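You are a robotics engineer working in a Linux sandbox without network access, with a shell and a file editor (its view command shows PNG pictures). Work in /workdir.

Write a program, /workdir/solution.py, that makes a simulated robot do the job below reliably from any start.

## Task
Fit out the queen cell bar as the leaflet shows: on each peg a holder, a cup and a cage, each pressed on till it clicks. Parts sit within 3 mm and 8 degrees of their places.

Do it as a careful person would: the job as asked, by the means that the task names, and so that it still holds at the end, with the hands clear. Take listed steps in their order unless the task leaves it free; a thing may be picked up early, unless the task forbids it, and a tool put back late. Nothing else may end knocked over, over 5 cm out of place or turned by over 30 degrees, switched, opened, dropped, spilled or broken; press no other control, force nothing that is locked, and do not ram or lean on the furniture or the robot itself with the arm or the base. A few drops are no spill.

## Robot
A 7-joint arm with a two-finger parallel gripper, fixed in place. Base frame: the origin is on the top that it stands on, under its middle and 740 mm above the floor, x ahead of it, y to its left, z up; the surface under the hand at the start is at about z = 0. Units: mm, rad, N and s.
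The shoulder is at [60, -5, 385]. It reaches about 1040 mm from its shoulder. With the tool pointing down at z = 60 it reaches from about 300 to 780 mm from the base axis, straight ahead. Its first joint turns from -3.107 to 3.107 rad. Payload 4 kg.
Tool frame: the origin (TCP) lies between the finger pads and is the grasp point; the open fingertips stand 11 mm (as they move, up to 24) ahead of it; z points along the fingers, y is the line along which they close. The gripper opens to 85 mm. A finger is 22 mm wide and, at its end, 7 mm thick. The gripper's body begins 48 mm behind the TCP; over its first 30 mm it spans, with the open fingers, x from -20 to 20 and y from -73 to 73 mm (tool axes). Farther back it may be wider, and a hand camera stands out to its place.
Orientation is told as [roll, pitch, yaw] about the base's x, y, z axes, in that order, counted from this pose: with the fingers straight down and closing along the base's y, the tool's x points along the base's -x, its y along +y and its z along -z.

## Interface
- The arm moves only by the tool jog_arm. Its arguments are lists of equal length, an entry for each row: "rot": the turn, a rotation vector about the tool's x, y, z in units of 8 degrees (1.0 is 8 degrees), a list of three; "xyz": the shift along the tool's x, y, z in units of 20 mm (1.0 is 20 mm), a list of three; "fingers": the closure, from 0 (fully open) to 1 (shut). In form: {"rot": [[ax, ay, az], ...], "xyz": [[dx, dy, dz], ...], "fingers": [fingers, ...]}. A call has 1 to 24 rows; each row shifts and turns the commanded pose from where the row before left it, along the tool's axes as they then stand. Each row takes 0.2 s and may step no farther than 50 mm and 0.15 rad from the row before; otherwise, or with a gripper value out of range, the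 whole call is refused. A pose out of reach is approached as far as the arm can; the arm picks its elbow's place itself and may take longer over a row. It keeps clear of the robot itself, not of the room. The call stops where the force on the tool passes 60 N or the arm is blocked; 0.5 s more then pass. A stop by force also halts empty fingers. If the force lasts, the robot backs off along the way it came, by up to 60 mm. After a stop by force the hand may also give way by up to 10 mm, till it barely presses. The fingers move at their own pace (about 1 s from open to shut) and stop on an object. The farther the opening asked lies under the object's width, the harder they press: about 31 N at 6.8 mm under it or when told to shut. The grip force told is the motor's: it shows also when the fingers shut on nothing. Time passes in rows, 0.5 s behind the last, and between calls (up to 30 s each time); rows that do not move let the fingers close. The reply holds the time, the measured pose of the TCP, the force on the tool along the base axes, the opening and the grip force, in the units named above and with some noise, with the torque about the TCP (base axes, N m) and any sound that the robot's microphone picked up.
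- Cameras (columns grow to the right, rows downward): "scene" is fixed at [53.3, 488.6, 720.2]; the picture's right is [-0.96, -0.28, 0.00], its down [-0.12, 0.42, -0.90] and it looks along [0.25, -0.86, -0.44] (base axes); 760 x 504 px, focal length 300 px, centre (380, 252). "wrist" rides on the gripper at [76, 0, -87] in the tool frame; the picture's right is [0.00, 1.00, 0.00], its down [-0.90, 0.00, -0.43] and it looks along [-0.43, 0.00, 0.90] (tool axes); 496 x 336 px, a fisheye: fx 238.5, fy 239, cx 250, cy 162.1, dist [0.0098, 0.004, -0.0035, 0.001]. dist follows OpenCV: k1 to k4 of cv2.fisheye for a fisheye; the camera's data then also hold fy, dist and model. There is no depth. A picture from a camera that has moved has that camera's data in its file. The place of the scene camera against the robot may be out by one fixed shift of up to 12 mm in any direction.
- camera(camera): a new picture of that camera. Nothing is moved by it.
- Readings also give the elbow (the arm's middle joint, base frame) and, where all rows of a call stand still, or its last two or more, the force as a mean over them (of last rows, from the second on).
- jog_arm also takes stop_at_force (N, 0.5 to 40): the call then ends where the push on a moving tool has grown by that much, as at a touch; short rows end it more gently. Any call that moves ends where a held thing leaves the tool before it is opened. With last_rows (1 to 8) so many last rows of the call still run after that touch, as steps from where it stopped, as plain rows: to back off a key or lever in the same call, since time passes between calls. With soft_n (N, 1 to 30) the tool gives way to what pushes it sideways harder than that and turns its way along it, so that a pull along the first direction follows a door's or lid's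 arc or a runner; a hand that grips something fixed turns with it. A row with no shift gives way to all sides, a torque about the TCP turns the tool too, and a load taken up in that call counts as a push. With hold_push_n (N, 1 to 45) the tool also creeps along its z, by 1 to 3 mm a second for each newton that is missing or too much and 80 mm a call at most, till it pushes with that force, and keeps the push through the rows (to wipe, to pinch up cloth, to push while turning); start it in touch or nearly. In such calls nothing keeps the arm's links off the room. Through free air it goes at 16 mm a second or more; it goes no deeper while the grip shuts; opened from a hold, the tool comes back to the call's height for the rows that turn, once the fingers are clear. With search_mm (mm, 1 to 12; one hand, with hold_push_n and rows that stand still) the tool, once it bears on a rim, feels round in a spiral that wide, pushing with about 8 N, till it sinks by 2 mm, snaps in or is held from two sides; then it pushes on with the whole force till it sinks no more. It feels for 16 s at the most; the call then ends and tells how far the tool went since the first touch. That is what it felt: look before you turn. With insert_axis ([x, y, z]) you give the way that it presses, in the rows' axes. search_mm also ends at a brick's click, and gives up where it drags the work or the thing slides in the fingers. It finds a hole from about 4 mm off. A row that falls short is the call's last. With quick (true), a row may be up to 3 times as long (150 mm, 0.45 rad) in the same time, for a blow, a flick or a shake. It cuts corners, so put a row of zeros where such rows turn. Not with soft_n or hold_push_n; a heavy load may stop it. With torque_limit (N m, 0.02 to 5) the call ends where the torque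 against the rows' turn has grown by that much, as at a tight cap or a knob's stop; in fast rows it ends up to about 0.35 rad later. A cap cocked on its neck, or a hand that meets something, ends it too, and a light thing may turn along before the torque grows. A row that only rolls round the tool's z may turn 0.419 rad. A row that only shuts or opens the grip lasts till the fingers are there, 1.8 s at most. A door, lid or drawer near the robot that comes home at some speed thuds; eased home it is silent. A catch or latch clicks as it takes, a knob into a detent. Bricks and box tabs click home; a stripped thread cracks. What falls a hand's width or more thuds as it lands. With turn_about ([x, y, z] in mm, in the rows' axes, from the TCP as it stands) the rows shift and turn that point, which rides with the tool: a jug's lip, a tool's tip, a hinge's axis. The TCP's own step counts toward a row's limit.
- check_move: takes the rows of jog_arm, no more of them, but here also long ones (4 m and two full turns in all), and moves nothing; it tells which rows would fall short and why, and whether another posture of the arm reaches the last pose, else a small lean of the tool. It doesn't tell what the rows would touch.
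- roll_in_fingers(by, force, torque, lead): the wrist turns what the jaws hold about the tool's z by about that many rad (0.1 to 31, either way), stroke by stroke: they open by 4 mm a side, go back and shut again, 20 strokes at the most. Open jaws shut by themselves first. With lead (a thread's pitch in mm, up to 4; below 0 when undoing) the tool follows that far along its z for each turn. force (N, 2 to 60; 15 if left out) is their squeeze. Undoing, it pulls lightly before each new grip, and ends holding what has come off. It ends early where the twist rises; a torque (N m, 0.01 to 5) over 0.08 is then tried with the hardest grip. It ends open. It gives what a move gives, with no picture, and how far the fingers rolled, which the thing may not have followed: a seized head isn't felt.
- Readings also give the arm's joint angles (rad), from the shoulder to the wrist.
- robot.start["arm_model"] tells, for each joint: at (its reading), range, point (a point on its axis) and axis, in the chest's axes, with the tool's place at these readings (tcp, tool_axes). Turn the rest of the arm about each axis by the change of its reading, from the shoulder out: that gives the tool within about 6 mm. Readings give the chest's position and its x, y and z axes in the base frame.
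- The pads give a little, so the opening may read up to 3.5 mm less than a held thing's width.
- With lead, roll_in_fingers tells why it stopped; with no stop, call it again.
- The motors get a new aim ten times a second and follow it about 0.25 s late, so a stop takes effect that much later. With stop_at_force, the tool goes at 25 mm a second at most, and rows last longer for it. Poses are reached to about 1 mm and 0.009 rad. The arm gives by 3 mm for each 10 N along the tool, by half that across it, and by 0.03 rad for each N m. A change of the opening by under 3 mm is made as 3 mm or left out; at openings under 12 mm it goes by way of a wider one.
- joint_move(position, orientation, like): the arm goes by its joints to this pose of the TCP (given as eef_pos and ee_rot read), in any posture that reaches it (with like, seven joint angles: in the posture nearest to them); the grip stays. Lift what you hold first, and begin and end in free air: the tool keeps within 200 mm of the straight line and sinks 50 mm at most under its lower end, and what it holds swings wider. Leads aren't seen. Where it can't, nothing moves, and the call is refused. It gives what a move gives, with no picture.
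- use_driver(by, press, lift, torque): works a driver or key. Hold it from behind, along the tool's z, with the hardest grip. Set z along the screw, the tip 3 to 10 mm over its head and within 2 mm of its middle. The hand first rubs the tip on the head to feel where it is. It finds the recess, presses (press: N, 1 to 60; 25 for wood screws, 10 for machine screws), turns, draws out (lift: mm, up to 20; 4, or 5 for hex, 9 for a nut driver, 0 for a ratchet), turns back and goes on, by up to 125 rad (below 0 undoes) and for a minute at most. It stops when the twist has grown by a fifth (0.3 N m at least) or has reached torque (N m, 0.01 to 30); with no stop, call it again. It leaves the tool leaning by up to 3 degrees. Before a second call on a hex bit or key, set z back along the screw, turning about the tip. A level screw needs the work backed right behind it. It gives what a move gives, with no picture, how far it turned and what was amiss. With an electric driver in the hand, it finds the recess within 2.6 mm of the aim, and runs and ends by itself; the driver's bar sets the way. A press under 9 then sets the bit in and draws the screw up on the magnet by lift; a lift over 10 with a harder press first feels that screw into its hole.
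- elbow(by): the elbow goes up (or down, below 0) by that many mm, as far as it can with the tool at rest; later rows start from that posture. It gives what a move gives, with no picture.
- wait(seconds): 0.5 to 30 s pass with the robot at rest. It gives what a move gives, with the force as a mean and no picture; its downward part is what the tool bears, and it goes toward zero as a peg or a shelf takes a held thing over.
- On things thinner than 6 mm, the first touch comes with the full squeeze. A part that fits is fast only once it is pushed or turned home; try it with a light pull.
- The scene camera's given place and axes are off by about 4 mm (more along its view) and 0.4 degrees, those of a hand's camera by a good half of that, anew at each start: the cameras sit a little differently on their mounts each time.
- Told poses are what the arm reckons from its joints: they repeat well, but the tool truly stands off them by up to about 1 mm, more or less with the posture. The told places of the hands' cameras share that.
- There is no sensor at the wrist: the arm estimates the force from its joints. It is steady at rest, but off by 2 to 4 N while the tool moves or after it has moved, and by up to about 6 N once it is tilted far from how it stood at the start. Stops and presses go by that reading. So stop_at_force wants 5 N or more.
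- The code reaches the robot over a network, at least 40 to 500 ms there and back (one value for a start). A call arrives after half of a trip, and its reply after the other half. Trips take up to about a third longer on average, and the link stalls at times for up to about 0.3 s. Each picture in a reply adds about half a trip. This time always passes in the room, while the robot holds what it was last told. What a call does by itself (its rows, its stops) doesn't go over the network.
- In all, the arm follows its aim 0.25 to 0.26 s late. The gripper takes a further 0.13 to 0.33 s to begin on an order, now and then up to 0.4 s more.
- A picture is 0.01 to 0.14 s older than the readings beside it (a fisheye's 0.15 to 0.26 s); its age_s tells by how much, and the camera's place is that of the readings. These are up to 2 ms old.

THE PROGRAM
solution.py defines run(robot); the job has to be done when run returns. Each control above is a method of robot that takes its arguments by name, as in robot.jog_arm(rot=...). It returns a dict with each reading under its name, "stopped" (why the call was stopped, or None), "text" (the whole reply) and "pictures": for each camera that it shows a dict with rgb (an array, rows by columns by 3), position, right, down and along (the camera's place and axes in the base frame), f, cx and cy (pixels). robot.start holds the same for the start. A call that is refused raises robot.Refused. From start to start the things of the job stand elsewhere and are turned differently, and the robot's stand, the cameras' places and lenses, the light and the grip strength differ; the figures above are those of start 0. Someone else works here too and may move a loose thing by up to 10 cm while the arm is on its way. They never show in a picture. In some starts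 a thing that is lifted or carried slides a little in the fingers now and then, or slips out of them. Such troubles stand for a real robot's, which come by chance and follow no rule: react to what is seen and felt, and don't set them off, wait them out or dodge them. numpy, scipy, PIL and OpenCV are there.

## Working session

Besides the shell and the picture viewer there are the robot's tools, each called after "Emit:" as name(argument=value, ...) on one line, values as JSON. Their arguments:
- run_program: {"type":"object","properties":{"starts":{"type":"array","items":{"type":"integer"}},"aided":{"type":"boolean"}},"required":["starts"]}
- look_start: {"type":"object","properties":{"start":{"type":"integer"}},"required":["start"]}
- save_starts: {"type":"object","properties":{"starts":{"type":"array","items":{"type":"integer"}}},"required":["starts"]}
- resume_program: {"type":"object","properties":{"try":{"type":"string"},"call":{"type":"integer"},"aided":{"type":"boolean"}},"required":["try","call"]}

Start 0 reads:
time: 0.0
eef_pos: [507.5, -194.9, 291.3]
ee_rot: [-0.002, -0.002, 0.0]
wrist_force: [0.0, 0.0, 0.0]
torque: [0.0, 0.0, 0.0]
opening: 85.3
finger_force: 0.0
joint angles: [-0.065, 0.559, 0.553, 1.553, -0.314, 1.117, -2.454]
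elbow: [284.9, -21.0, 739.9]
chest position: [-0.0, -0.1, 384.9]
chest axes: [[1.0, -0.0002, 0.0], [0.0002, 1.0, 0.0], [0.0, 0.0, 1.0]]
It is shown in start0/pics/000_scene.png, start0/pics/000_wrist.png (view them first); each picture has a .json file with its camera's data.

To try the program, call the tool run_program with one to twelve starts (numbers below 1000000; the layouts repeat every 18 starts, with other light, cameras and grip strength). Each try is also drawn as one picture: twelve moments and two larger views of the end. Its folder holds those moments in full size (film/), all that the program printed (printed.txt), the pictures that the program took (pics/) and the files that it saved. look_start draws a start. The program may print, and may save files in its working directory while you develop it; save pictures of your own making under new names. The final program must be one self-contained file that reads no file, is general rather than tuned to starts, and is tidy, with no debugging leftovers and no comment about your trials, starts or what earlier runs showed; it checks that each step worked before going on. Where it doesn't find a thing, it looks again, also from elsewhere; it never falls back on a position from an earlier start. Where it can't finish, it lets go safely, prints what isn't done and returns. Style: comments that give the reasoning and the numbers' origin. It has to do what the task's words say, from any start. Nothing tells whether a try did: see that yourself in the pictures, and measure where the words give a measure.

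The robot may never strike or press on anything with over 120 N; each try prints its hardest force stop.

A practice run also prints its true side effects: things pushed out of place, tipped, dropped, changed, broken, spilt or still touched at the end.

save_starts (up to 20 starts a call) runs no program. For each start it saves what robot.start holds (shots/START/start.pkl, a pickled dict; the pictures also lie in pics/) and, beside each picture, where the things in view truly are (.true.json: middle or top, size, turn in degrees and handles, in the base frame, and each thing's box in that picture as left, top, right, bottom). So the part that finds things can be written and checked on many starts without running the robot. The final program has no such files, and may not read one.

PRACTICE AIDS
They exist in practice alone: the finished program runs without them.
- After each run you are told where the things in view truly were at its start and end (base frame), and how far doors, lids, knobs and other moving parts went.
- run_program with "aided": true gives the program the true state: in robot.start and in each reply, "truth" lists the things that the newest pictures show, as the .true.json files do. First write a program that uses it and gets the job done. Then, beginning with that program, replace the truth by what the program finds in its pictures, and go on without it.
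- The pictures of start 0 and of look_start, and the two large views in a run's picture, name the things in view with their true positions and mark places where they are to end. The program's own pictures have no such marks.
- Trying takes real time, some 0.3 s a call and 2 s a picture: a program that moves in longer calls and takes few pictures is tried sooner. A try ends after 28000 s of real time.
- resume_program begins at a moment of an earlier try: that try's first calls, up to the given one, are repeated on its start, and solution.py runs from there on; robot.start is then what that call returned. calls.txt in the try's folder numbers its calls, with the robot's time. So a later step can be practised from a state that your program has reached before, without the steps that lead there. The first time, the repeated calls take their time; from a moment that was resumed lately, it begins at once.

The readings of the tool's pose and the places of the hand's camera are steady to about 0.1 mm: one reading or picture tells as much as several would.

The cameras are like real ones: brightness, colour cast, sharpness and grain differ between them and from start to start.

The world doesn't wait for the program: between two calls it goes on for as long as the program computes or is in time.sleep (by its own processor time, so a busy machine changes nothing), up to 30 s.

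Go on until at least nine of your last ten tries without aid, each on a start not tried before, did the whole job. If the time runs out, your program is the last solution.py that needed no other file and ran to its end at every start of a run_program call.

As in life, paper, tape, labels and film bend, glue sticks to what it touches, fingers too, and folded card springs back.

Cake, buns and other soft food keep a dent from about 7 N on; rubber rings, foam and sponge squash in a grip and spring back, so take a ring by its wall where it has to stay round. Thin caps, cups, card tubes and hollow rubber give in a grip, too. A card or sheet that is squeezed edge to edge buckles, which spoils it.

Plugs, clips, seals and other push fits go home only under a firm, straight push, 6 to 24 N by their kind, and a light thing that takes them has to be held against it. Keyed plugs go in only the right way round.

```bash
cd /workdir; ls -laR . | head -50; cat start0/pics/*.json
```

```text
.:
total 16
drwxr-xr-x  4 agent agent 4096 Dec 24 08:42 .
drwxr-xr-x 22 root  root  4096 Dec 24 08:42 ..
drwxr-xr-x  2 agent agent 4096 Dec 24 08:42 pics
drwxr-xr-x  3 agent agent 4096 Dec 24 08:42 start0

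./pics:
total 8
drwxr-xr-x 2 agent agent 4096 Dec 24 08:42 .
drwxr-xr-x 4 agent agent 4096 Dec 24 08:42 ..

./start0:
total 12
drwxr-xr-x 3 agent agent 4096 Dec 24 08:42 .
drwxr-xr-x 4 agent agent 4096 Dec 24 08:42 ..
drwxr-xr-x 2 agent agent 4096 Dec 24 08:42 pics

./start0/pics:
total 828
drwxr-xr-x 2 agent agent   4096 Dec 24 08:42 .
drwxr-xr-x 3 agent agent   4096 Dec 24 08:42 ..
-rw-r--r-- 1 agent agent    195 Jan  1  1970 000_scene.json
-rw-r--r-- 1 agent agent 593727 Jan  1  1970 000_scene.png
-rw-r--r-- 1 agent agent    265 Jan  1  1970 000_wrist.json
-rw-r--r-- 1 agent agent 236729 Jan  1  1970 000_wrist.png
{"position": [53.3, 488.6, 720.2], "right": [-0.9595, -0.2818, 0.0], "down": [-0.1248, 0.4248, -0.8966], "along": [0.2527, -0.8603, -0.4428], "f": 300.3, "cx": 380.0, "cy": 252.0, "age_s": 0.046}{"position": [431.4, -194.8, 378.1], "right": [-0.0006, 1.0, 0.0001], "down": [0.902, 0.0005, 0.4316], "along": [0.4316, 0.0004, -0.902], "f": 238.5, "cx": 250.0, "cy": 162.1, "fy": 239.0, "dist": [0.0098, 0.004, -0.0035, 0.001], "model": "fisheye", "age_s": 0.249}
```

View /workdir/start0/pics/000_scene.png

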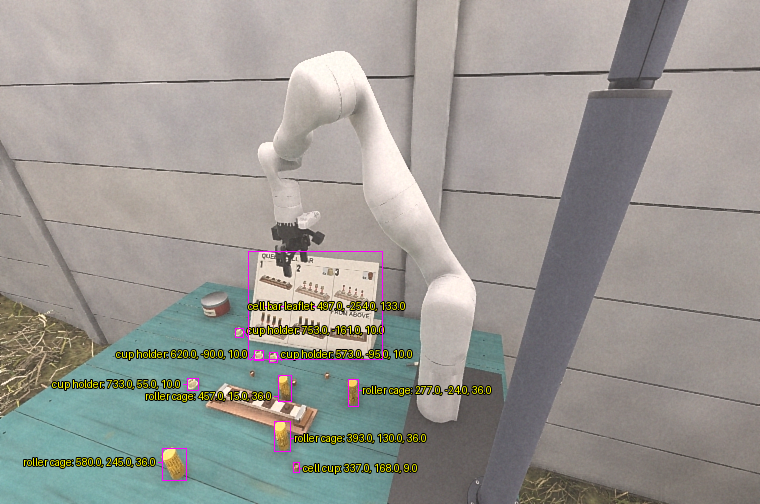

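View /workdir/start0/pics/000_wrist.png

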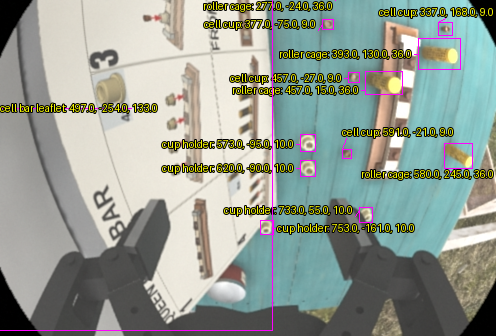

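Emit:
save_starts(starts=[0,1,2,3,4,5,6,7,8,9,10,11,12,13,14,15,16,17])

```text
shots/0: start.pkl, pics/000_scene.true.json, pics/000_wrist.true.json
shots/1: start.pkl, pics/000_scene.true.json, pics/000_wrist.true.json
shots/2: start.pkl, pics/000_scene.true.json, pics/000_wrist.true.json
shots/3: start.pkl, pics/000_scene.true.json, pics/000_wrist.true.json
shots/4: start.pkl, pics/000_scene.true.json, pics/000_wrist.true.json
shots/5: start.pkl, pics/000_scene.true.json, pics/000_wrist.true.json
shots/6: start.pkl, pics/000_scene.true.json, pics/000_wrist.true.json
shots/7: start.pkl, pics/000_scene.true.json, pics/000_wrist.true.json
shots/8: start.pkl, pics/000_scene.true.json, pics/000_wrist.true.json
shots/9: start.pkl, pics/000_scene.true.json, pics/000_wrist.true.json
shots/10: start.pkl, pics/000_scene.true.json, pics/000_wrist.true.json
shots/11: start.pkl, pics/000_scene.true.json, pics/000_wrist.true.json
shots/12: start.pkl, pics/000_scene.true.json, pics/000_wrist.true.json
shots/13: start.pkl, pics/000_scene.true.json, pics/000_wrist.true.json
shots/14: start.pkl, pics/000_scene.true.json, pics/000_wrist.true.json
shots/15: start.pkl, pics/000_scene.true.json, pics/000_wrist.true.json
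shots/16: start.pkl, pics/000_scene.true.json, pics/000_wrist.true.json
shots/17: start.pkl, pics/000_scene.true.json, pics/000_wrist.true.json
```

Emit:
look_start(start=1)

```text
time: 0.0
eef_pos: [513.6, 102.7, 270.5]
ee_rot: [0.0, 0.0, 0.0]
wrist_force: [0.0, 0.0, 0.0]
torque: [0.0, 0.0, 0.0]
opening: 85.2
finger_force: 0.0
joint angles: [-0.262, 0.635, -0.773, 1.632, 0.49, 1.077, 2.491]
elbow: [296.1, -71.1, 726.1]
chest position: [0.0, -0.1, 384.8]
chest axes: [[1.0, -0.0002, 0.0], [0.0002, 1.0, 0.0], [0.0, 0.0, 1.0]]
pictures: runs/002_start1/pics/000_scene.png, runs/002_start1/pics/000_wrist.png
```

```bash
cd /workdir; cat shots/0/pics/*.true.json; ls shots/0/pics; python -c "
import pickle
d=pickle.load(open('shots/0/start.pkl','rb'))
for k,v in d.items():
    if k!='pictures': print(k,':',v)
print({k:{a:(b if a!='rgb' else b.shape) for a,b in v.items()} for k,v in d['pictures'].items()})
"; nproc; free -g; python -V; pip list 2>/dev/null
```

```text
{"time_s": 0.0, "things": [{"name": "cup holder", "centre": [733.0, 55.0, 10.0], "size": [26.0, 24.0, 20.0], "yaw": 11.0, "tilt": 0, "foot_top_z": [0.0, 20.0], "box": [187, 378, 198, 390]}, {"name": "cell cup", "centre": [457.0, -27.0, 9.0], "size": [12.0, 12.0, 17.0], "yaw": -177.0, "tilt": 0, "foot_top_z": [0.0, 17.0]}, {"name": "roller cage", "centre": [580.0, 245.0, 36.0], "size": [26.0, 25.0, 72.0], "yaw": -145.0, "tilt": 0, "foot_top_z": [0.0, 72.0], "box": [162, 448, 186, 480]}, {"name": "cup holder", "centre": [573.0, -95.0, 10.0], "size": [26.0, 24.0, 20.0], "yaw": 79.0, "tilt": 0, "foot_top_z": [0.0, 20.0], "box": [269, 352, 277, 362]}, {"name": "cell cup", "centre": [337.0, 168.0, 9.0], "size": [12.0, 12.0, 17.0], "yaw": -147.0, "tilt": 0, "foot_top_z": [0.0, 17.0], "box": [293, 462, 299, 472]}, {"name":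 "roller cage", "centre": [277.0, -24.0, 36.0], "size": [26.0, 25.0, 72.0], "yaw": -58.0, "tilt": 0, "foot_top_z": [0.0, 72.0], "box": [348, 379, 358, 406]}, {"name": "cup holder", "centre": [753.0, -161.0, 10.0], "size": [26.0, 24.0, 20.0], "yaw": 99.0, "tilt": 0, "foot_top_z": [0.0, 20.0], "box": [235, 328, 243, 337]}, {"name": "cell cup", "centre": [591.0, -21.0, 9.0], "size": [12.0, 12.0, 17.0], "yaw": 2.0, "tilt": 0, "foot_top_z": [0.0, 17.0]}, {"name": "roller cage", "centre": [393.0, 130.0, 36.0], "size": [26.0, 25.0, 72.0], "yaw": -149.0, "tilt": 0, "foot_top_z": [0.0, 72.0], "box": [274, 421, 290, 451]}, {"name": "cup holder", "centre": [620.0, -90.0, 10.0], "size": [26.0, 24.0, 20.0], "yaw": 119.0, "tilt": 0, "foot_top_z": [0.0, 20.0], "box": [254, 350, 263, 360]}, {"name": "cell cup", "centre": [377.0, -75.0, 9.0], "size": [12.0, 12.0, 17.0], "yaw": 54.0, "tilt": 0, "foot_top_z": [0.0, 17.0]}, {"name": "roller cage", "centre": [457.0, 15.0, 36.0], "size": [26.0, 25.0, 72.0], "yaw": -81.0, "tilt": 0, "foot_top_z": [0.0, 72.0], "box": [278, 375, 291, 401]}, {"name": "cell bar leaflet", "centre": [497.0, -254.0, 133.0], "size": [420.0, 193.0, 265.0], "yaw": -176.0, "tilt": 0, "foot_top_z": [0.0, 265.0], "box": [248, 251, 382, 359]}]}{"time_s": 0.0, "things": [{"name": "cup holder", "centre": [733.0, 55.0, 10.0], "size": [26.0, 24.0, 20.0], "yaw": 11.0, "tilt": 0, "foot_top_z": [0.0, 20.0], "box": [359, 207, 372, 222]}, {"name": "cell cup", "centre": [457.0, -27.0, 9.0], "size": [12.0, 12.0, 17.0], "yaw": -177.0, "tilt": 0, "foot_top_z": [0.0, 17.0], "box": [348, 72, 359, 82]}, {"name": "roller cage", "centre": [580.0, 245.0, 36.0], "size": [26.0, 25.0, 72.0], "yaw": -145.0, "tilt": 0, "foot_top_z": [0.0, 72.0], "box": [444, 143, 472, 168]}, {"name": "cup holder",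 "centre": [573.0, -95.0, 10.0], "size": [26.0, 24.0, 20.0], "yaw": 79.0, "tilt": 0, "foot_top_z": [0.0, 20.0], "box": [300, 134, 315, 151]}, {"name": "cell cup", "centre": [337.0, 168.0, 9.0], "size": [12.0, 12.0, 17.0], "yaw": -147.0, "tilt": 0, "foot_top_z": [0.0, 17.0], "box": [438, 22, 452, 35]}, {"name": "roller cage", "centre": [277.0, -24.0, 36.0], "size": [26.0, 25.0, 72.0], "yaw": -58.0, "tilt": 0, "foot_top_z": [0.0, 72.0], "box": [339, -56, 392, -11]}, {"name": "cup holder", "centre": [753.0, -161.0, 10.0], "size": [26.0, 24.0, 20.0], "yaw": 99.0, "tilt": 0, "foot_top_z": [0.0, 20.0], "box": [260, 220, 273, 234]}, {"name": "cell cup", "centre": [591.0, -21.0, 9.0], "size": [12.0, 12.0, 17.0], "yaw": 2.0, "tilt": 0, "foot_top_z": [0.0, 17.0], "box": [342, 149, 351, 158]}, {"name": "roller cage", "centre": [393.0, 130.0, 36.0], "size": [26.0, 25.0, 72.0], "yaw": -149.0, "tilt": 0, "foot_top_z": [0.0, 72.0], "box": [418, 38, 460, 69]}, {"name": "cup holder", "centre": [620.0, -90.0, 10.0], "size": [26.0, 24.0, 20.0], "yaw": 119.0, "tilt": 0, "foot_top_z": [0.0, 20.0], "box": [300, 160, 315, 176]}, {"name": "cell cup", "centre": [377.0, -75.0, 9.0], "size": [12.0, 12.0, 17.0], "yaw": 54.0, "tilt": 0, "foot_top_z": [0.0, 17.0], "box": [322, 19, 333, 29]}, {"name": "roller cage", "centre": [457.0, 15.0, 36.0], "size": [26.0, 25.0, 72.0], "yaw": -81.0, "tilt": 0, "foot_top_z": [0.0, 72.0], "box": [365, 71, 402, 94]}, {"name": "cell bar leaflet", "centre": [497.0, -254.0, 133.0], "size": [420.0, 193.0, 265.0], "yaw": -176.0, "tilt": 0, "foot_top_z": [0.0, 265.0], "box": [-9, -113, 272, 330]}]}000_scene.json
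000_scene.png
000_scene.true.json
000_wrist.json
000_wrist.png
000_wrist.true.json
stopped : None
text : time: 0.0
eef_pos: [507.5, -194.9, 291.3]
ee_rot: [-0.002, -0.002, 0.0]
wrist_force: [0.0, 0.0, 0.0]
torque: [0.0, 0.0, 0.0]
opening: 85.3
finger_force: 0.0
joint angles: [-0.065, 0.559, 0.553, 1.553, -0.314, 1.117, -2.454]
elbow: [284.9, -21.0, 739.9]
chest position: [-0.0, -0.1, 384.9]
chest axes: [[1.0, -0.0002, 0.0], [0.0002, 1.0, 0.0], [0.0, 0.0, 1.0]]
time : 0.0
eef_pos : [507.5, -194.9, 291.3]
ee_rot : [-0.002, -0.002, 0.0]
wrist_force : [0.0, 0.0, 0.0]
torque : [0.0, 0.0, 0.0]
opening : 85.3
finger_force : 0.0
joint angles : [-0.065, 0.559, 0.553, 1.553, -0.314, 1.117, -2.454]
elbow : [284.9, -21.0, 739.9]
chest position : [-0.0, -0.1, 384.9]
chest axes : [[1.0, -0.0002, 0.0], [0.0002, 1.0, 0.0], [0.0, 0.0, 1.0]]
arm_model : {'at': [-0.06405, 0.55885, 0.55257, 1.55369, -0.31468, 1.11719, -2.45481], 'range': [[-3.05433, 3.05433], [-2.19911, 2.19911], [-3.05433, 3.05433], [0.03491, 2.53073], [-3.05433, 3.05433], [-2.04204, 2.04204], [-3.05433, 3.05433]], 'point': [[60.0, 0.0, -128.3], [59.7, -5.4, 0.0], [170.6, -18.9, 178.4], [285.0, -20.8, 355.0], [433.2, -134.4, 262.2], [507.0, -194.7, 216.0], [507.4, -194.8, 48.5]], 'axis': [[0.0, 0.0, 1.0], [0.064, 0.9979, 0.0], [-0.5291, 0.0339, -0.8479], [0.4986, 0.821, -0.2783], [-0.6956, 0.5705, 0.4367], [0.6342, 0.7732, 0.0002], [-0.0015, 0.001, 1.0]], 'slides': [False, False, False, False, False, False, False], 'tcp': [507.6, -194.9, -93.5], 'tool_axes': [[-1.0, 0.0001, -0.0015], [0.0001, 1.0, -0.001], [0.0015, -0.001, -1.0]]}
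{'scene': {'position': array([ 53.3, 488.6, 720.2]), 'right': array([-0.9595, -0.2818,  0.    ]), 'down': array([-0.1248,  0.4248, -0.8966]), 'along': array([ 0.2527, -0.8603, -0.4428]), 'f': 300.3, 'cx': 380.0, 'cy': 252.0, 'age_s': 0.046, 'rgb': (504, 760, 3)}, 'wrist': {'position': array([ 431.4, -194.8,  378.1]), 'right': array([-6.e-04,  1.e+00,  1.e-04]), 'down': array([9.020e-01, 5.000e-04, 4.316e-01]), 'along': array([ 4.316e-01,  4.000e-04, -9.020e-01]), 'f': 238.5, 'cx': 250.0, 'cy': 162.1, 'fy': 239.0, 'dist': array([ 0.0098,  0.004 , -0.0035,  0.001 ]), 'model': 'fisheye', 'age_s': 0.249, 'rgb': (336, 496, 3)}}
2
               total        used        free      shared  buff/cache   available
Mem:               3           0           3           0           0           3
Swap:              0           0           0
Python 3.13.15
```

View /workdir/runs/002_start1/pics/000_scene.png

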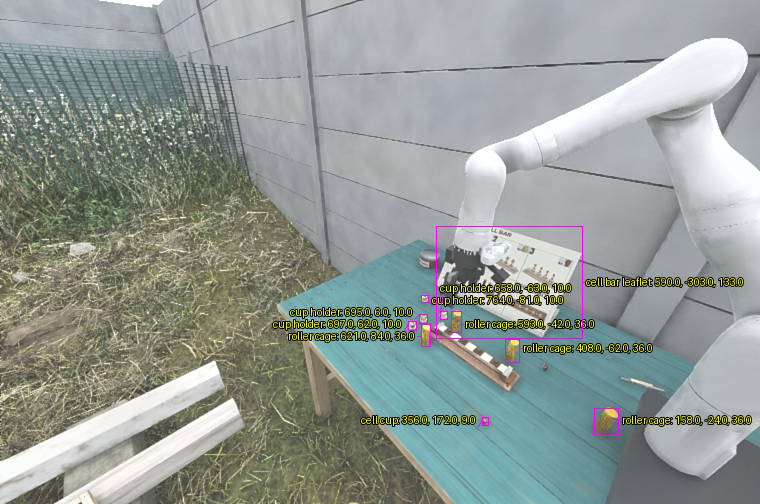

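View /workdir/runs/002_start1/pics/000_wrist.png

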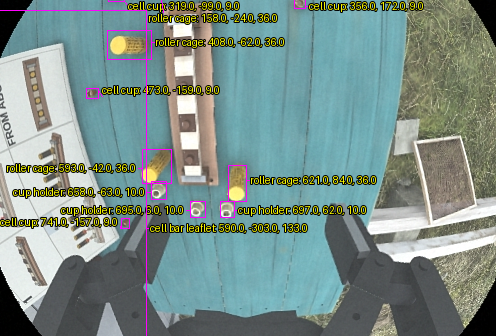

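```bash
cd /workdir; cat > lay.py <<'E'
import json,pickle,numpy as np
for s in range(18):
    T={}
    for c in ('scene','wrist'):
        for t in json.load(open(f'shots/{s}/pics/000_{c}.true.json'))['things']:
            T[(t['name'],tuple(t['centre']))]=t
    d=pickle.load(open(f'shots/{s}/start.pkl','rb'))
    print('==',s,d['eef_pos'],d['ee_rot'],d['chest position'],d['joint angles'], 'cam',d['pictures']['scene']['position'],d['pictures']['scene']['f'],d['pictures']['wrist']['f'], d['pictures']['wrist']['rgb'].shape)
    for n in sorted({k[0] for k in T}):
        print('  ',n,[ (tuple(int(v) for v in k[1]), int(np.hypot(*k[1][:2])), )+((T[k]['tilt'],) if T[k]['tilt'] else ()) for k in T if k[0]==n], {tuple(T[k]['size']) for k in T if k[0]==n}, [T[k]['yaw'] for k in T if k[0]==n and 'leaf' in n])
E
python lay.py; python -c "import cv2,scipy,numpy;print(cv2.__version__,scipy.__version__,numpy.__version__)"; python -c "import torch"; which gcc g++ cc
```

```text
== 0 [507.5, -194.9, 291.3] [-0.002, -0.002, 0.0] [-0.0, -0.1, 384.9] [-0.065, 0.559, 0.553, 1.553, -0.314, 1.117, -2.454] cam [ 53.3 488.6 720.2] 300.3 238.5 (336, 496, 3)
   cell bar leaflet [((497, -254, 133), 558)] {(420.0, 193.0, 265.0)} [-176.0]
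   cell cup [((457, -27, 9), 457), ((337, 168, 9), 376), ((591, -21, 9), 591), ((377, -75, 9), 384)] {(12.0, 12.0, 17.0)} []
   cup holder [((733, 55, 10), 735), ((573, -95, 10), 580), ((753, -161, 10), 770), ((620, -90, 10), 626)] {(26.0, 24.0, 20.0)} []
   roller cage [((580, 245, 36), 629), ((277, -24, 36), 278), ((393, 130, 36), 413), ((457, 15, 36), 457)] {(26.0, 25.0, 72.0)} []
== 1 [513.6, 102.7, 270.5] [0.0, 0.0, 0.0] [0.0, -0.1, 384.8] [-0.262, 0.635, -0.773, 1.632, 0.49, 1.077, 2.491] cam [228.5 642.3 719.4] 285.6 238.5 (336, 496, 3)
   cell bar leaflet [((590, -303, 133), 663)] {(420.0, 193.0, 265.0)} [-176.0]
   cell cup [((741, -157, 9), 757), ((319, -99, 9), 334), ((473, -159, 9), 499), ((356, 172, 9), 395)] {(12.0, 12.0, 17.0)} []
   cup holder [((697, 62, 10), 699), ((764, -81, 10), 768), ((658, -63, 10), 661), ((695, 6, 10), 695)] {(26.0, 24.0, 20.0)} []
   roller cage [((408, -62, 36), 412), ((158, -24, 36), 159), ((593, -42, 36), 594), ((621, 84, 36), 626)] {(26.0, 25.0, 72.0)} []
== 2 [363.4, -251.0, 281.0] [0.0, 0.0, 0.0] [0.0, -0.0, 384.7] [-0.545, 0.346, 0.197, 1.878, -0.084, 0.925, -2.361] cam [ 52.1 490.  717.6] 386.5 238.5 (336, 496, 3)
   cell bar leaflet [((508, -352, 133), 618)] {(420.0, 193.0, 265.0)} [-179.0]
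   cell cup [((396, 25, 9), 396), ((766, -54, 9), 767), ((490, 19, 9), 490), ((540, 82, 9), 546)] {(12.0, 12.0, 17.0)} []
   cup holder [((473, 85, 10), 480), ((487, -172, 10), 516), ((666, -174, 10), 688), ((655, -12, 10), 655)] {(26.0, 24.0, 20.0)} []
   grafting tool [((49, -310, 4), 313)] {(142.0, 11.0, 8.0)} []
   roller cage [((372, -162, 36), 405), ((249, -59, 36), 255), ((563, -83, 36), 569), ((164, -41, 36), 169)] {(26.0, 25.0, 72.0)} []
== 3 [482.0, 251.2, 322.6] [0.0, 0.0, 0.0] [-0.0, 0.1, 384.7] [0.23, 0.552, -0.494, 1.457, 0.271, 1.199, 2.381] cam [ 50.9 643.6 714.5] 316.1 238.5 (336, 496, 3)
   cell bar leaflet [((595, 252, 133), 646)] {(420.0, 193.0, 265.0)} [-135.0]
   cell cup [((501, 555, 9), 747), ((299, 315, 9), 434), ((333, 558, 9), 649), ((225, 191, 9), 295)] {(12.0, 12.0, 17.0)} []
   cup holder [((215, 515, 10), 558), ((530, 531, 10), 750), ((397, 401, 10), 564), ((435, 545, 10), 697)] {(26.0, 24.0, 20.0)} []
   roller cage [((280, 541, 36), 609), ((264, 226, 36), 347), ((163, 207, 36), 263), ((415, 346, 36), 540)] {(26.0, 25.0, 72.0)} []
== 4 [456.1, -296.7, 253.6] [0.0, -0.001, 0.0] [0.1, -0.2, 384.8] [-0.489, 0.586, 0.248, 1.578, -0.164, 0.997, -2.356] cam [226.2 491.7 557.8] 359.9 238.5 (336, 496, 3)
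   cell bar leaflet [((513, -315, 133), 601)] {(420.0, 193.0, 265.0)} [178.0]
   cell cup [((336, -99, 9), 350), ((608, -37, 9), 609), ((526, -124, 9), 540)] {(12.0, 12.0, 17.0)} []
   cup holder [((627, -116, 10), 637), ((544, -70, 10), 548), ((690, 79, 10), 694), ((717, -7, 10), 717)] {(26.0, 24.0, 20.0)} []
   grafting tool [((99, -260, 4), 278)] {(142.0, 11.0, 8.0)} []
   roller cage [((308, 39, 36), 310), ((521, 101, 36), 530), ((283, -130, 36), 311), ((470, -118, 36), 484)] {(26.0, 25.0, 72.0)} []
== 5 [537.7, -78.5, 360.4] [-0.002, 0.0, 0.0] [0.0, -0.1, 384.8] [0.347, 0.539, 0.845, 1.442, -0.403, 1.342, -2.623] cam [ 59.8 496.2 558. ] 365.7 238.5 (336, 496, 3)
   cell bar leaflet [((447, -221, 133), 498)] {(420.0, 193.0, 265.0)} [-179.0]
   cell cup [((684, 35, 9), 684), ((514, 235, 9), 565), ((446, -75, 9), 452), ((431, 343, 9), 550)] {(12.0, 12.0, 17.0)} []
   cup holder [((616, -51, 10), 618), ((809, 124, 10), 818), ((737, 181, 10), 758), ((696, -66, 10), 699)] {(26.0, 24.0, 20.0)} []
   roller cage [((461, 214, 36), 508), ((193, 221, 36), 293), ((293, 159, 36), 333), ((490, 291, 36), 569)] {(26.0, 25.0, 72.0)} []
== 6 [515.9, -169.9, 284.3] [0.002, 0.0, 0.004] [-0.0, 0.0, 384.8] [0.066, 0.592, 0.686, 1.571, -0.405, 1.126, -2.426] cam [229.4 642.  561.3] 292.8 238.5 (336, 496, 3)
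   bee candy tin [((870, -250, 30), 905)] {(92.0, 92.0, 60.0)} []
   cell bar leaflet [((486, -294, 133), 568)] {(420.0, 193.0, 265.0)} [-180.0]
   cell cup [((573, -118, 9), 585), ((408, 12, 9), 408), ((689, 128, 9), 700), ((465, -36, 9), 466)] {(12.0, 12.0, 17.0)} []
   cup holder [((695, 38, 10), 696), ((540, -14, 10), 540), ((742, -114, 10), 750), ((630, -62, 10), 633)] {(26.0, 24.0, 20.0)} []
   roller cage [((435, 120, 36), 451), ((207, 2, 36), 207), ((506, 119, 36), 519), ((290, 7, 36), 290)] {(26.0, 25.0, 72.0)} []
== 7 [506.6, -197.0, 359.0] [0.0, 0.0, 0.0] [0.1, 0.0, 384.9] [-0.016, 0.506, 0.653, 1.426, -0.309, 1.311, -2.456] cam [400.8 638.6 559.3] 391.1 238.5 (336, 496, 3)
   cell bar leaflet [((562, -317, 133), 645)] {(420.0, 193.0, 265.0)} [176.0]
   cell cup [((627, 73, 9), 631), ((788, -6, 9), 788), ((450, -130, 9), 468), ((541, -132, 9), 556)] {(12.0, 12.0, 17.0)} []
   cup holder [((495, -163, 10), 521), ((484, 106, 10), 495), ((636, -94, 10), 642), ((773, 106, 10), 780)] {(26.0, 24.0, 20.0)} []
   roller cage [((199, 22, 36), 200), ((345, 207, 36), 402), ((415, 149, 36), 440), ((262, 13, 36), 262)] {(26.0, 25.0, 72.0)} []
== 8 [539.6, 63.7, 264.3] [-0.002, 0.0, -0.002] [0.1, -0.1, 384.8] [-0.414, 0.752, -0.948, 1.571, 0.651, 1.161, 2.466] cam [ 56.2 638.7 562.9] 299.1 238.5 (336, 496, 3)
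   cell bar leaflet [((553, -306, 133), 632)] {(420.0, 193.0, 265.0)} [-178.0]
   cell cup [((753, -72, 9), 756), ((501, -164, 9), 527), ((291, -44, 9), 294), ((207, -140, 9), 249)] {(12.0, 12.0, 17.0)} []
   cup holder [((549, -100, 10), 558), ((492, -49, 10), 494), ((581, 120, 10), 593), ((574, -171, 10), 598)] {(26.0, 24.0, 20.0)} []
   roller cage [((303, -3, 36), 303), ((441, 128, 36), 459), ((483, -118, 36), 497), ((370, 63, 36), 375)] {(26.0, 25.0, 72.0)} []
== 9 [385.9, 390.9, 268.7] [0.0, 0.0, 0.0] [-0.1, 0.2, 384.8] [0.791, 0.6, -0.134, 1.489, 0.086, 1.058, 2.197] cam [ 58.  497.6 555.7] 376.5 238.5 (336, 496, 3)
   cell cup [((657, 78, 9), 661), ((380, 219, 9), 438), ((664, 181, 9), 688), ((362, 5, 9), 362)] {(12.0, 12.0, 17.0)} []
   cup holder [((695, -38, 10), 696), ((490, 269, 10), 558), ((841, 164, 10), 856)] {(26.0, 24.0, 20.0)} []
   roller cage [((524, 66, 36), 528), ((317, 169, 36), 359), ((408, 33, 36), 409), ((466, 189, 36), 502)] {(26.0, 25.0, 72.0)} []
== 10 [473.8, 87.4, 362.5] [0.0, -0.002, 0.0] [0.2, 0.0, 384.8] [-0.517, 0.555, -1.145, 1.602, 0.517, 1.323, 2.438] cam [223.8 488.7 560.3] 327.2 238.5 (336, 496, 3)
   cell cup [((330, 24, 9), 330), ((530, 111, 9), 541), ((413, -26, 9), 413, 6), ((444, 188, 9), 482)] {(12.0, 12.0, 17.0)} []
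   cup holder [((661, -17, 10), 661), ((729, 9, 10), 729), ((672, 69, 10), 675), ((770, -86, 10), 774)] {(26.0, 24.0, 20.0)} []
   roller cage [((346, -153, 36), 378), ((426, -116, 36), 441), ((596, -62, 36), 599), ((496, -40, 36), 497)] {(26.0, 25.0, 72.0)} []
== 11 [332.4, -317.0, 253.5] [0.0, 0.0, 0.0] [0.0, -0.0, 384.6] [-0.794, 0.436, 0.096, 1.838, -0.054, 0.871, -2.227] cam [394.4 643.2 716.3] 336.3 238.5 (336, 496, 3)
   cell bar leaflet [((423, -272, 133), 502)] {(420.0, 193.0, 265.0)} [-180.0]
   cell cup [((571, -96, 9), 579), ((334, 75, 9), 342), ((268, -2, 9), 268), ((665, -101, 9), 672)] {(12.0, 12.0, 17.0)} []
   cup holder [((584, -38, 10), 585), ((516, -121, 10), 529), ((452, -125, 10), 468), ((444, 107, 10), 456)] {(26.0, 24.0, 20.0)} []
   grafting tool [((49, -260, 4), 264)] {(142.0, 11.0, 8.0)} []
   roller cage [((410, -44, 36), 412), ((503, 88, 36), 510), ((377, 79, 36), 385), ((358, -39, 36), 360)] {(26.0, 25.0, 72.0)} []
== 12 [117.3, 531.0, 253.0] [0.0, 0.0, 0.002] [0.2, -0.2, 385.1] [1.381, 0.672, -0.14, 1.412, 0.099, 1.063, 1.606] cam [221.2 497.  553.2] 325.4 238.5 (336, 496, 3)
   cell cup [((547, 277, 9), 613), ((577, 325, 9), 662), ((265, 115, 9), 288), ((199, 69, 9), 210)] {(12.0, 12.0, 17.0)} []
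   cup holder [((394, 517, 10), 650), ((426, 276, 10), 507), ((642, 407, 10), 760), ((326, 569, 10), 655)] {(26.0, 24.0, 20.0)} []
   roller cage [((361, 184, 36), 405), ((407, 210, 36), 457), ((390, 134, 36), 412), ((235, 204, 36), 311)] {(26.0, 25.0, 72.0)} []
== 13 [558.6, -59.5, 298.9] [0.0, -0.002, 0.0] [-0.0, 0.0, 384.7] [0.408, 0.67, 0.916, 1.496, -0.546, 1.246, -2.564] cam [222.2 492.  715.7] 303.2 238.5 (336, 496, 3)
   bee candy tin [((870, -200, 30), 892)] {(92.0, 92.0, 60.0)} []
   cell bar leaflet [((450, -196, 133), 490)] {(420.0, 193.0, 265.0)} [-174.0]
   cell cup [((640, 163, 9), 660), ((506, 175, 9), 535), ((214, 252, 9), 330), ((215, 104, 9), 238)] {(12.0, 12.0, 17.0)} []
   cup holder [((510, 2, 10), 510), ((555, 227, 10), 599), ((566, -4, 10), 566), ((716, 52, 10), 717)] {(26.0, 24.0, 20.0)} []
   roller cage [((175, -38, 36), 179), ((462, 16, 36), 462), ((524, 56, 36), 526), ((224, 49, 36), 229)] {(26.0, 25.0, 72.0)} []
== 14 [510.9, 184.7, 295.1] [-0.002, 0.002, -0.004] [0.1, 0.1, 384.8] [-0.021, 0.618, -0.675, 1.513, 0.408, 1.155, 2.409] cam [405.  644.9 714.9] 362.4 238.5 (336, 496, 3)
   cell cup [((790, 87, 9), 794), ((455, 266, 9), 527), ((320, -1, 9), 320), ((291, 180, 9), 342)] {(12.0, 12.0, 17.0)} []
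   cup holder [((427, -33, 10), 428), ((580, 337, 10), 670), ((723, 92, 10), 728), ((791, 198, 10), 815)] {(26.0, 24.0, 20.0)} []
   roller cage [((360, 312, 36), 476), ((313, -84, 36), 324), ((471, 189, 36), 507), ((417, 52, 36), 420)] {(26.0, 25.0, 72.0)} []
== 15 [506.1, 14.0, 362.3] [0.0, -0.002, 0.0] [-0.2, 0.1, 384.8] [-0.689, 0.698, -1.297, 1.524, 0.675, 1.431, 2.501] cam [ 57.9 645.2 716.6] 350.6 238.5 (336, 496, 3)
   cell bar leaflet [((640, 99, 133), 647)] {(420.0, 193.0, 265.0)} [-143.0]
   cell cup [((252, 257, 9), 359), ((275, 281, 9), 393), ((464, 399, 9), 611), ((587, 284, 9), 652)] {(12.0, 12.0, 17.0)} []
   cup holder [((557, 481, 10), 735), ((629, 424, 10), 758), ((540, 335, 10), 635), ((442, 216, 10), 491)] {(26.0, 24.0, 20.0)} []
   roller cage [((363, 176, 36), 403), ((170, 86, 36), 190), ((295, 79, 36), 305), ((444, 141, 36), 465)] {(26.0, 25.0, 72.0)} []
== 16 [402.3, 352.2, 265.7] [0.0, 0.0, 0.0] [0.0, -0.3, 384.9] [0.707, 0.569, -0.14, 1.56, 0.089, 1.018, 2.269] cam [ 55.5 492.8 556.4] 323.4 238.5 (336, 496, 3)
   cell cup [((683, 243, 9), 724), ((346, 137, 9), 372), ((443, 20, 9), 443), ((553, -1, 9), 553)] {(12.0, 12.0, 17.0)} []
   cup holder [((671, 94, 10), 677), ((787, -39, 10), 787), ((671, 40, 10), 672), ((521, 146, 10), 541)] {(26.0, 24.0, 20.0)} []
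   roller cage [((310, -26, 36), 311), ((373, -52, 36), 376), ((445, 209, 36), 491), ((260, 53, 36), 265)] {(26.0, 25.0, 72.0)} []
== 17 [537.2, 83.7, 275.2] [0.0, -0.002, 0.0] [0.1, -0.0, 384.9] [-0.363, 0.728, -0.93, 1.555, 0.618, 1.175, 2.452] cam [406.2 492.4 557.1] 305.8 238.5 (336, 496, 3)
   cell bar leaflet [((535, -213, 133), 575)] {(420.0, 193.0, 265.0)} [-174.0]
   cell cup [((433, 175, 9), 467), ((268, 92, 9), 283), ((389, -56, 9), 393), ((460, 235, 9), 516)] {(12.0, 12.0, 17.0)} []
   cup holder [((543, 271, 10), 606), ((606, -25, 10), 606), ((678, 31, 10), 678), ((690, 93, 10), 696)] {(26.0, 24.0, 20.0)} []
   roller cage [((523, 193, 36), 557), ((339, 202, 36), 394), ((387, 187, 36), 429), ((375, 60, 36), 379)] {(26.0, 25.0, 72.0)} []
4.12.0 1.16.1 2.3.5Traceback (most recent call last):
  File "<string>", line 1, in <module>
    import torch
ModuleNotFoundError: No module named 'torch'
which: no gcc in (/usr/local/sbin:/usr/local/bin:/usr/sbin:/usr/bin:/sbin:/bin)
which: no g++ in (/usr/local/sbin:/usr/local/bin:/usr/sbin:/usr/bin:/sbin:/bin)
which: no cc in (/usr/local/sbin:/usr/local/bin:/usr/sbin:/usr/bin:/sbin:/bin)
```

```bash
cd /workdir; mkdir -p tmp; cat > mont.py <<'E'
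import pickle,numpy as np,cv2
for g in range(3):
    ims=[pickle.load(open(f'shots/{s}/start.pkl','rb'))['pictures']['scene']['rgb'] for s in range(g*6,g*6+6)]
    m=np.vstack([np.hstack(ims[i*2:i*2+2]) for i in range(3)])
    cv2.imwrite(f'tmp/sc{g}.png',m[...,::-1])
ims=[pickle.load(open(f'shots/{s}/start.pkl','rb'))['pictures']['wrist']['rgb'] for s in range(18)]
m=np.vstack([np.hstack(ims[i*3:i*3+3]) for i in range(6)])
cv2.imwrite(f'tmp/wr.png',m[...,::-1])
E
python mont.py
```

```text
(no output)
```

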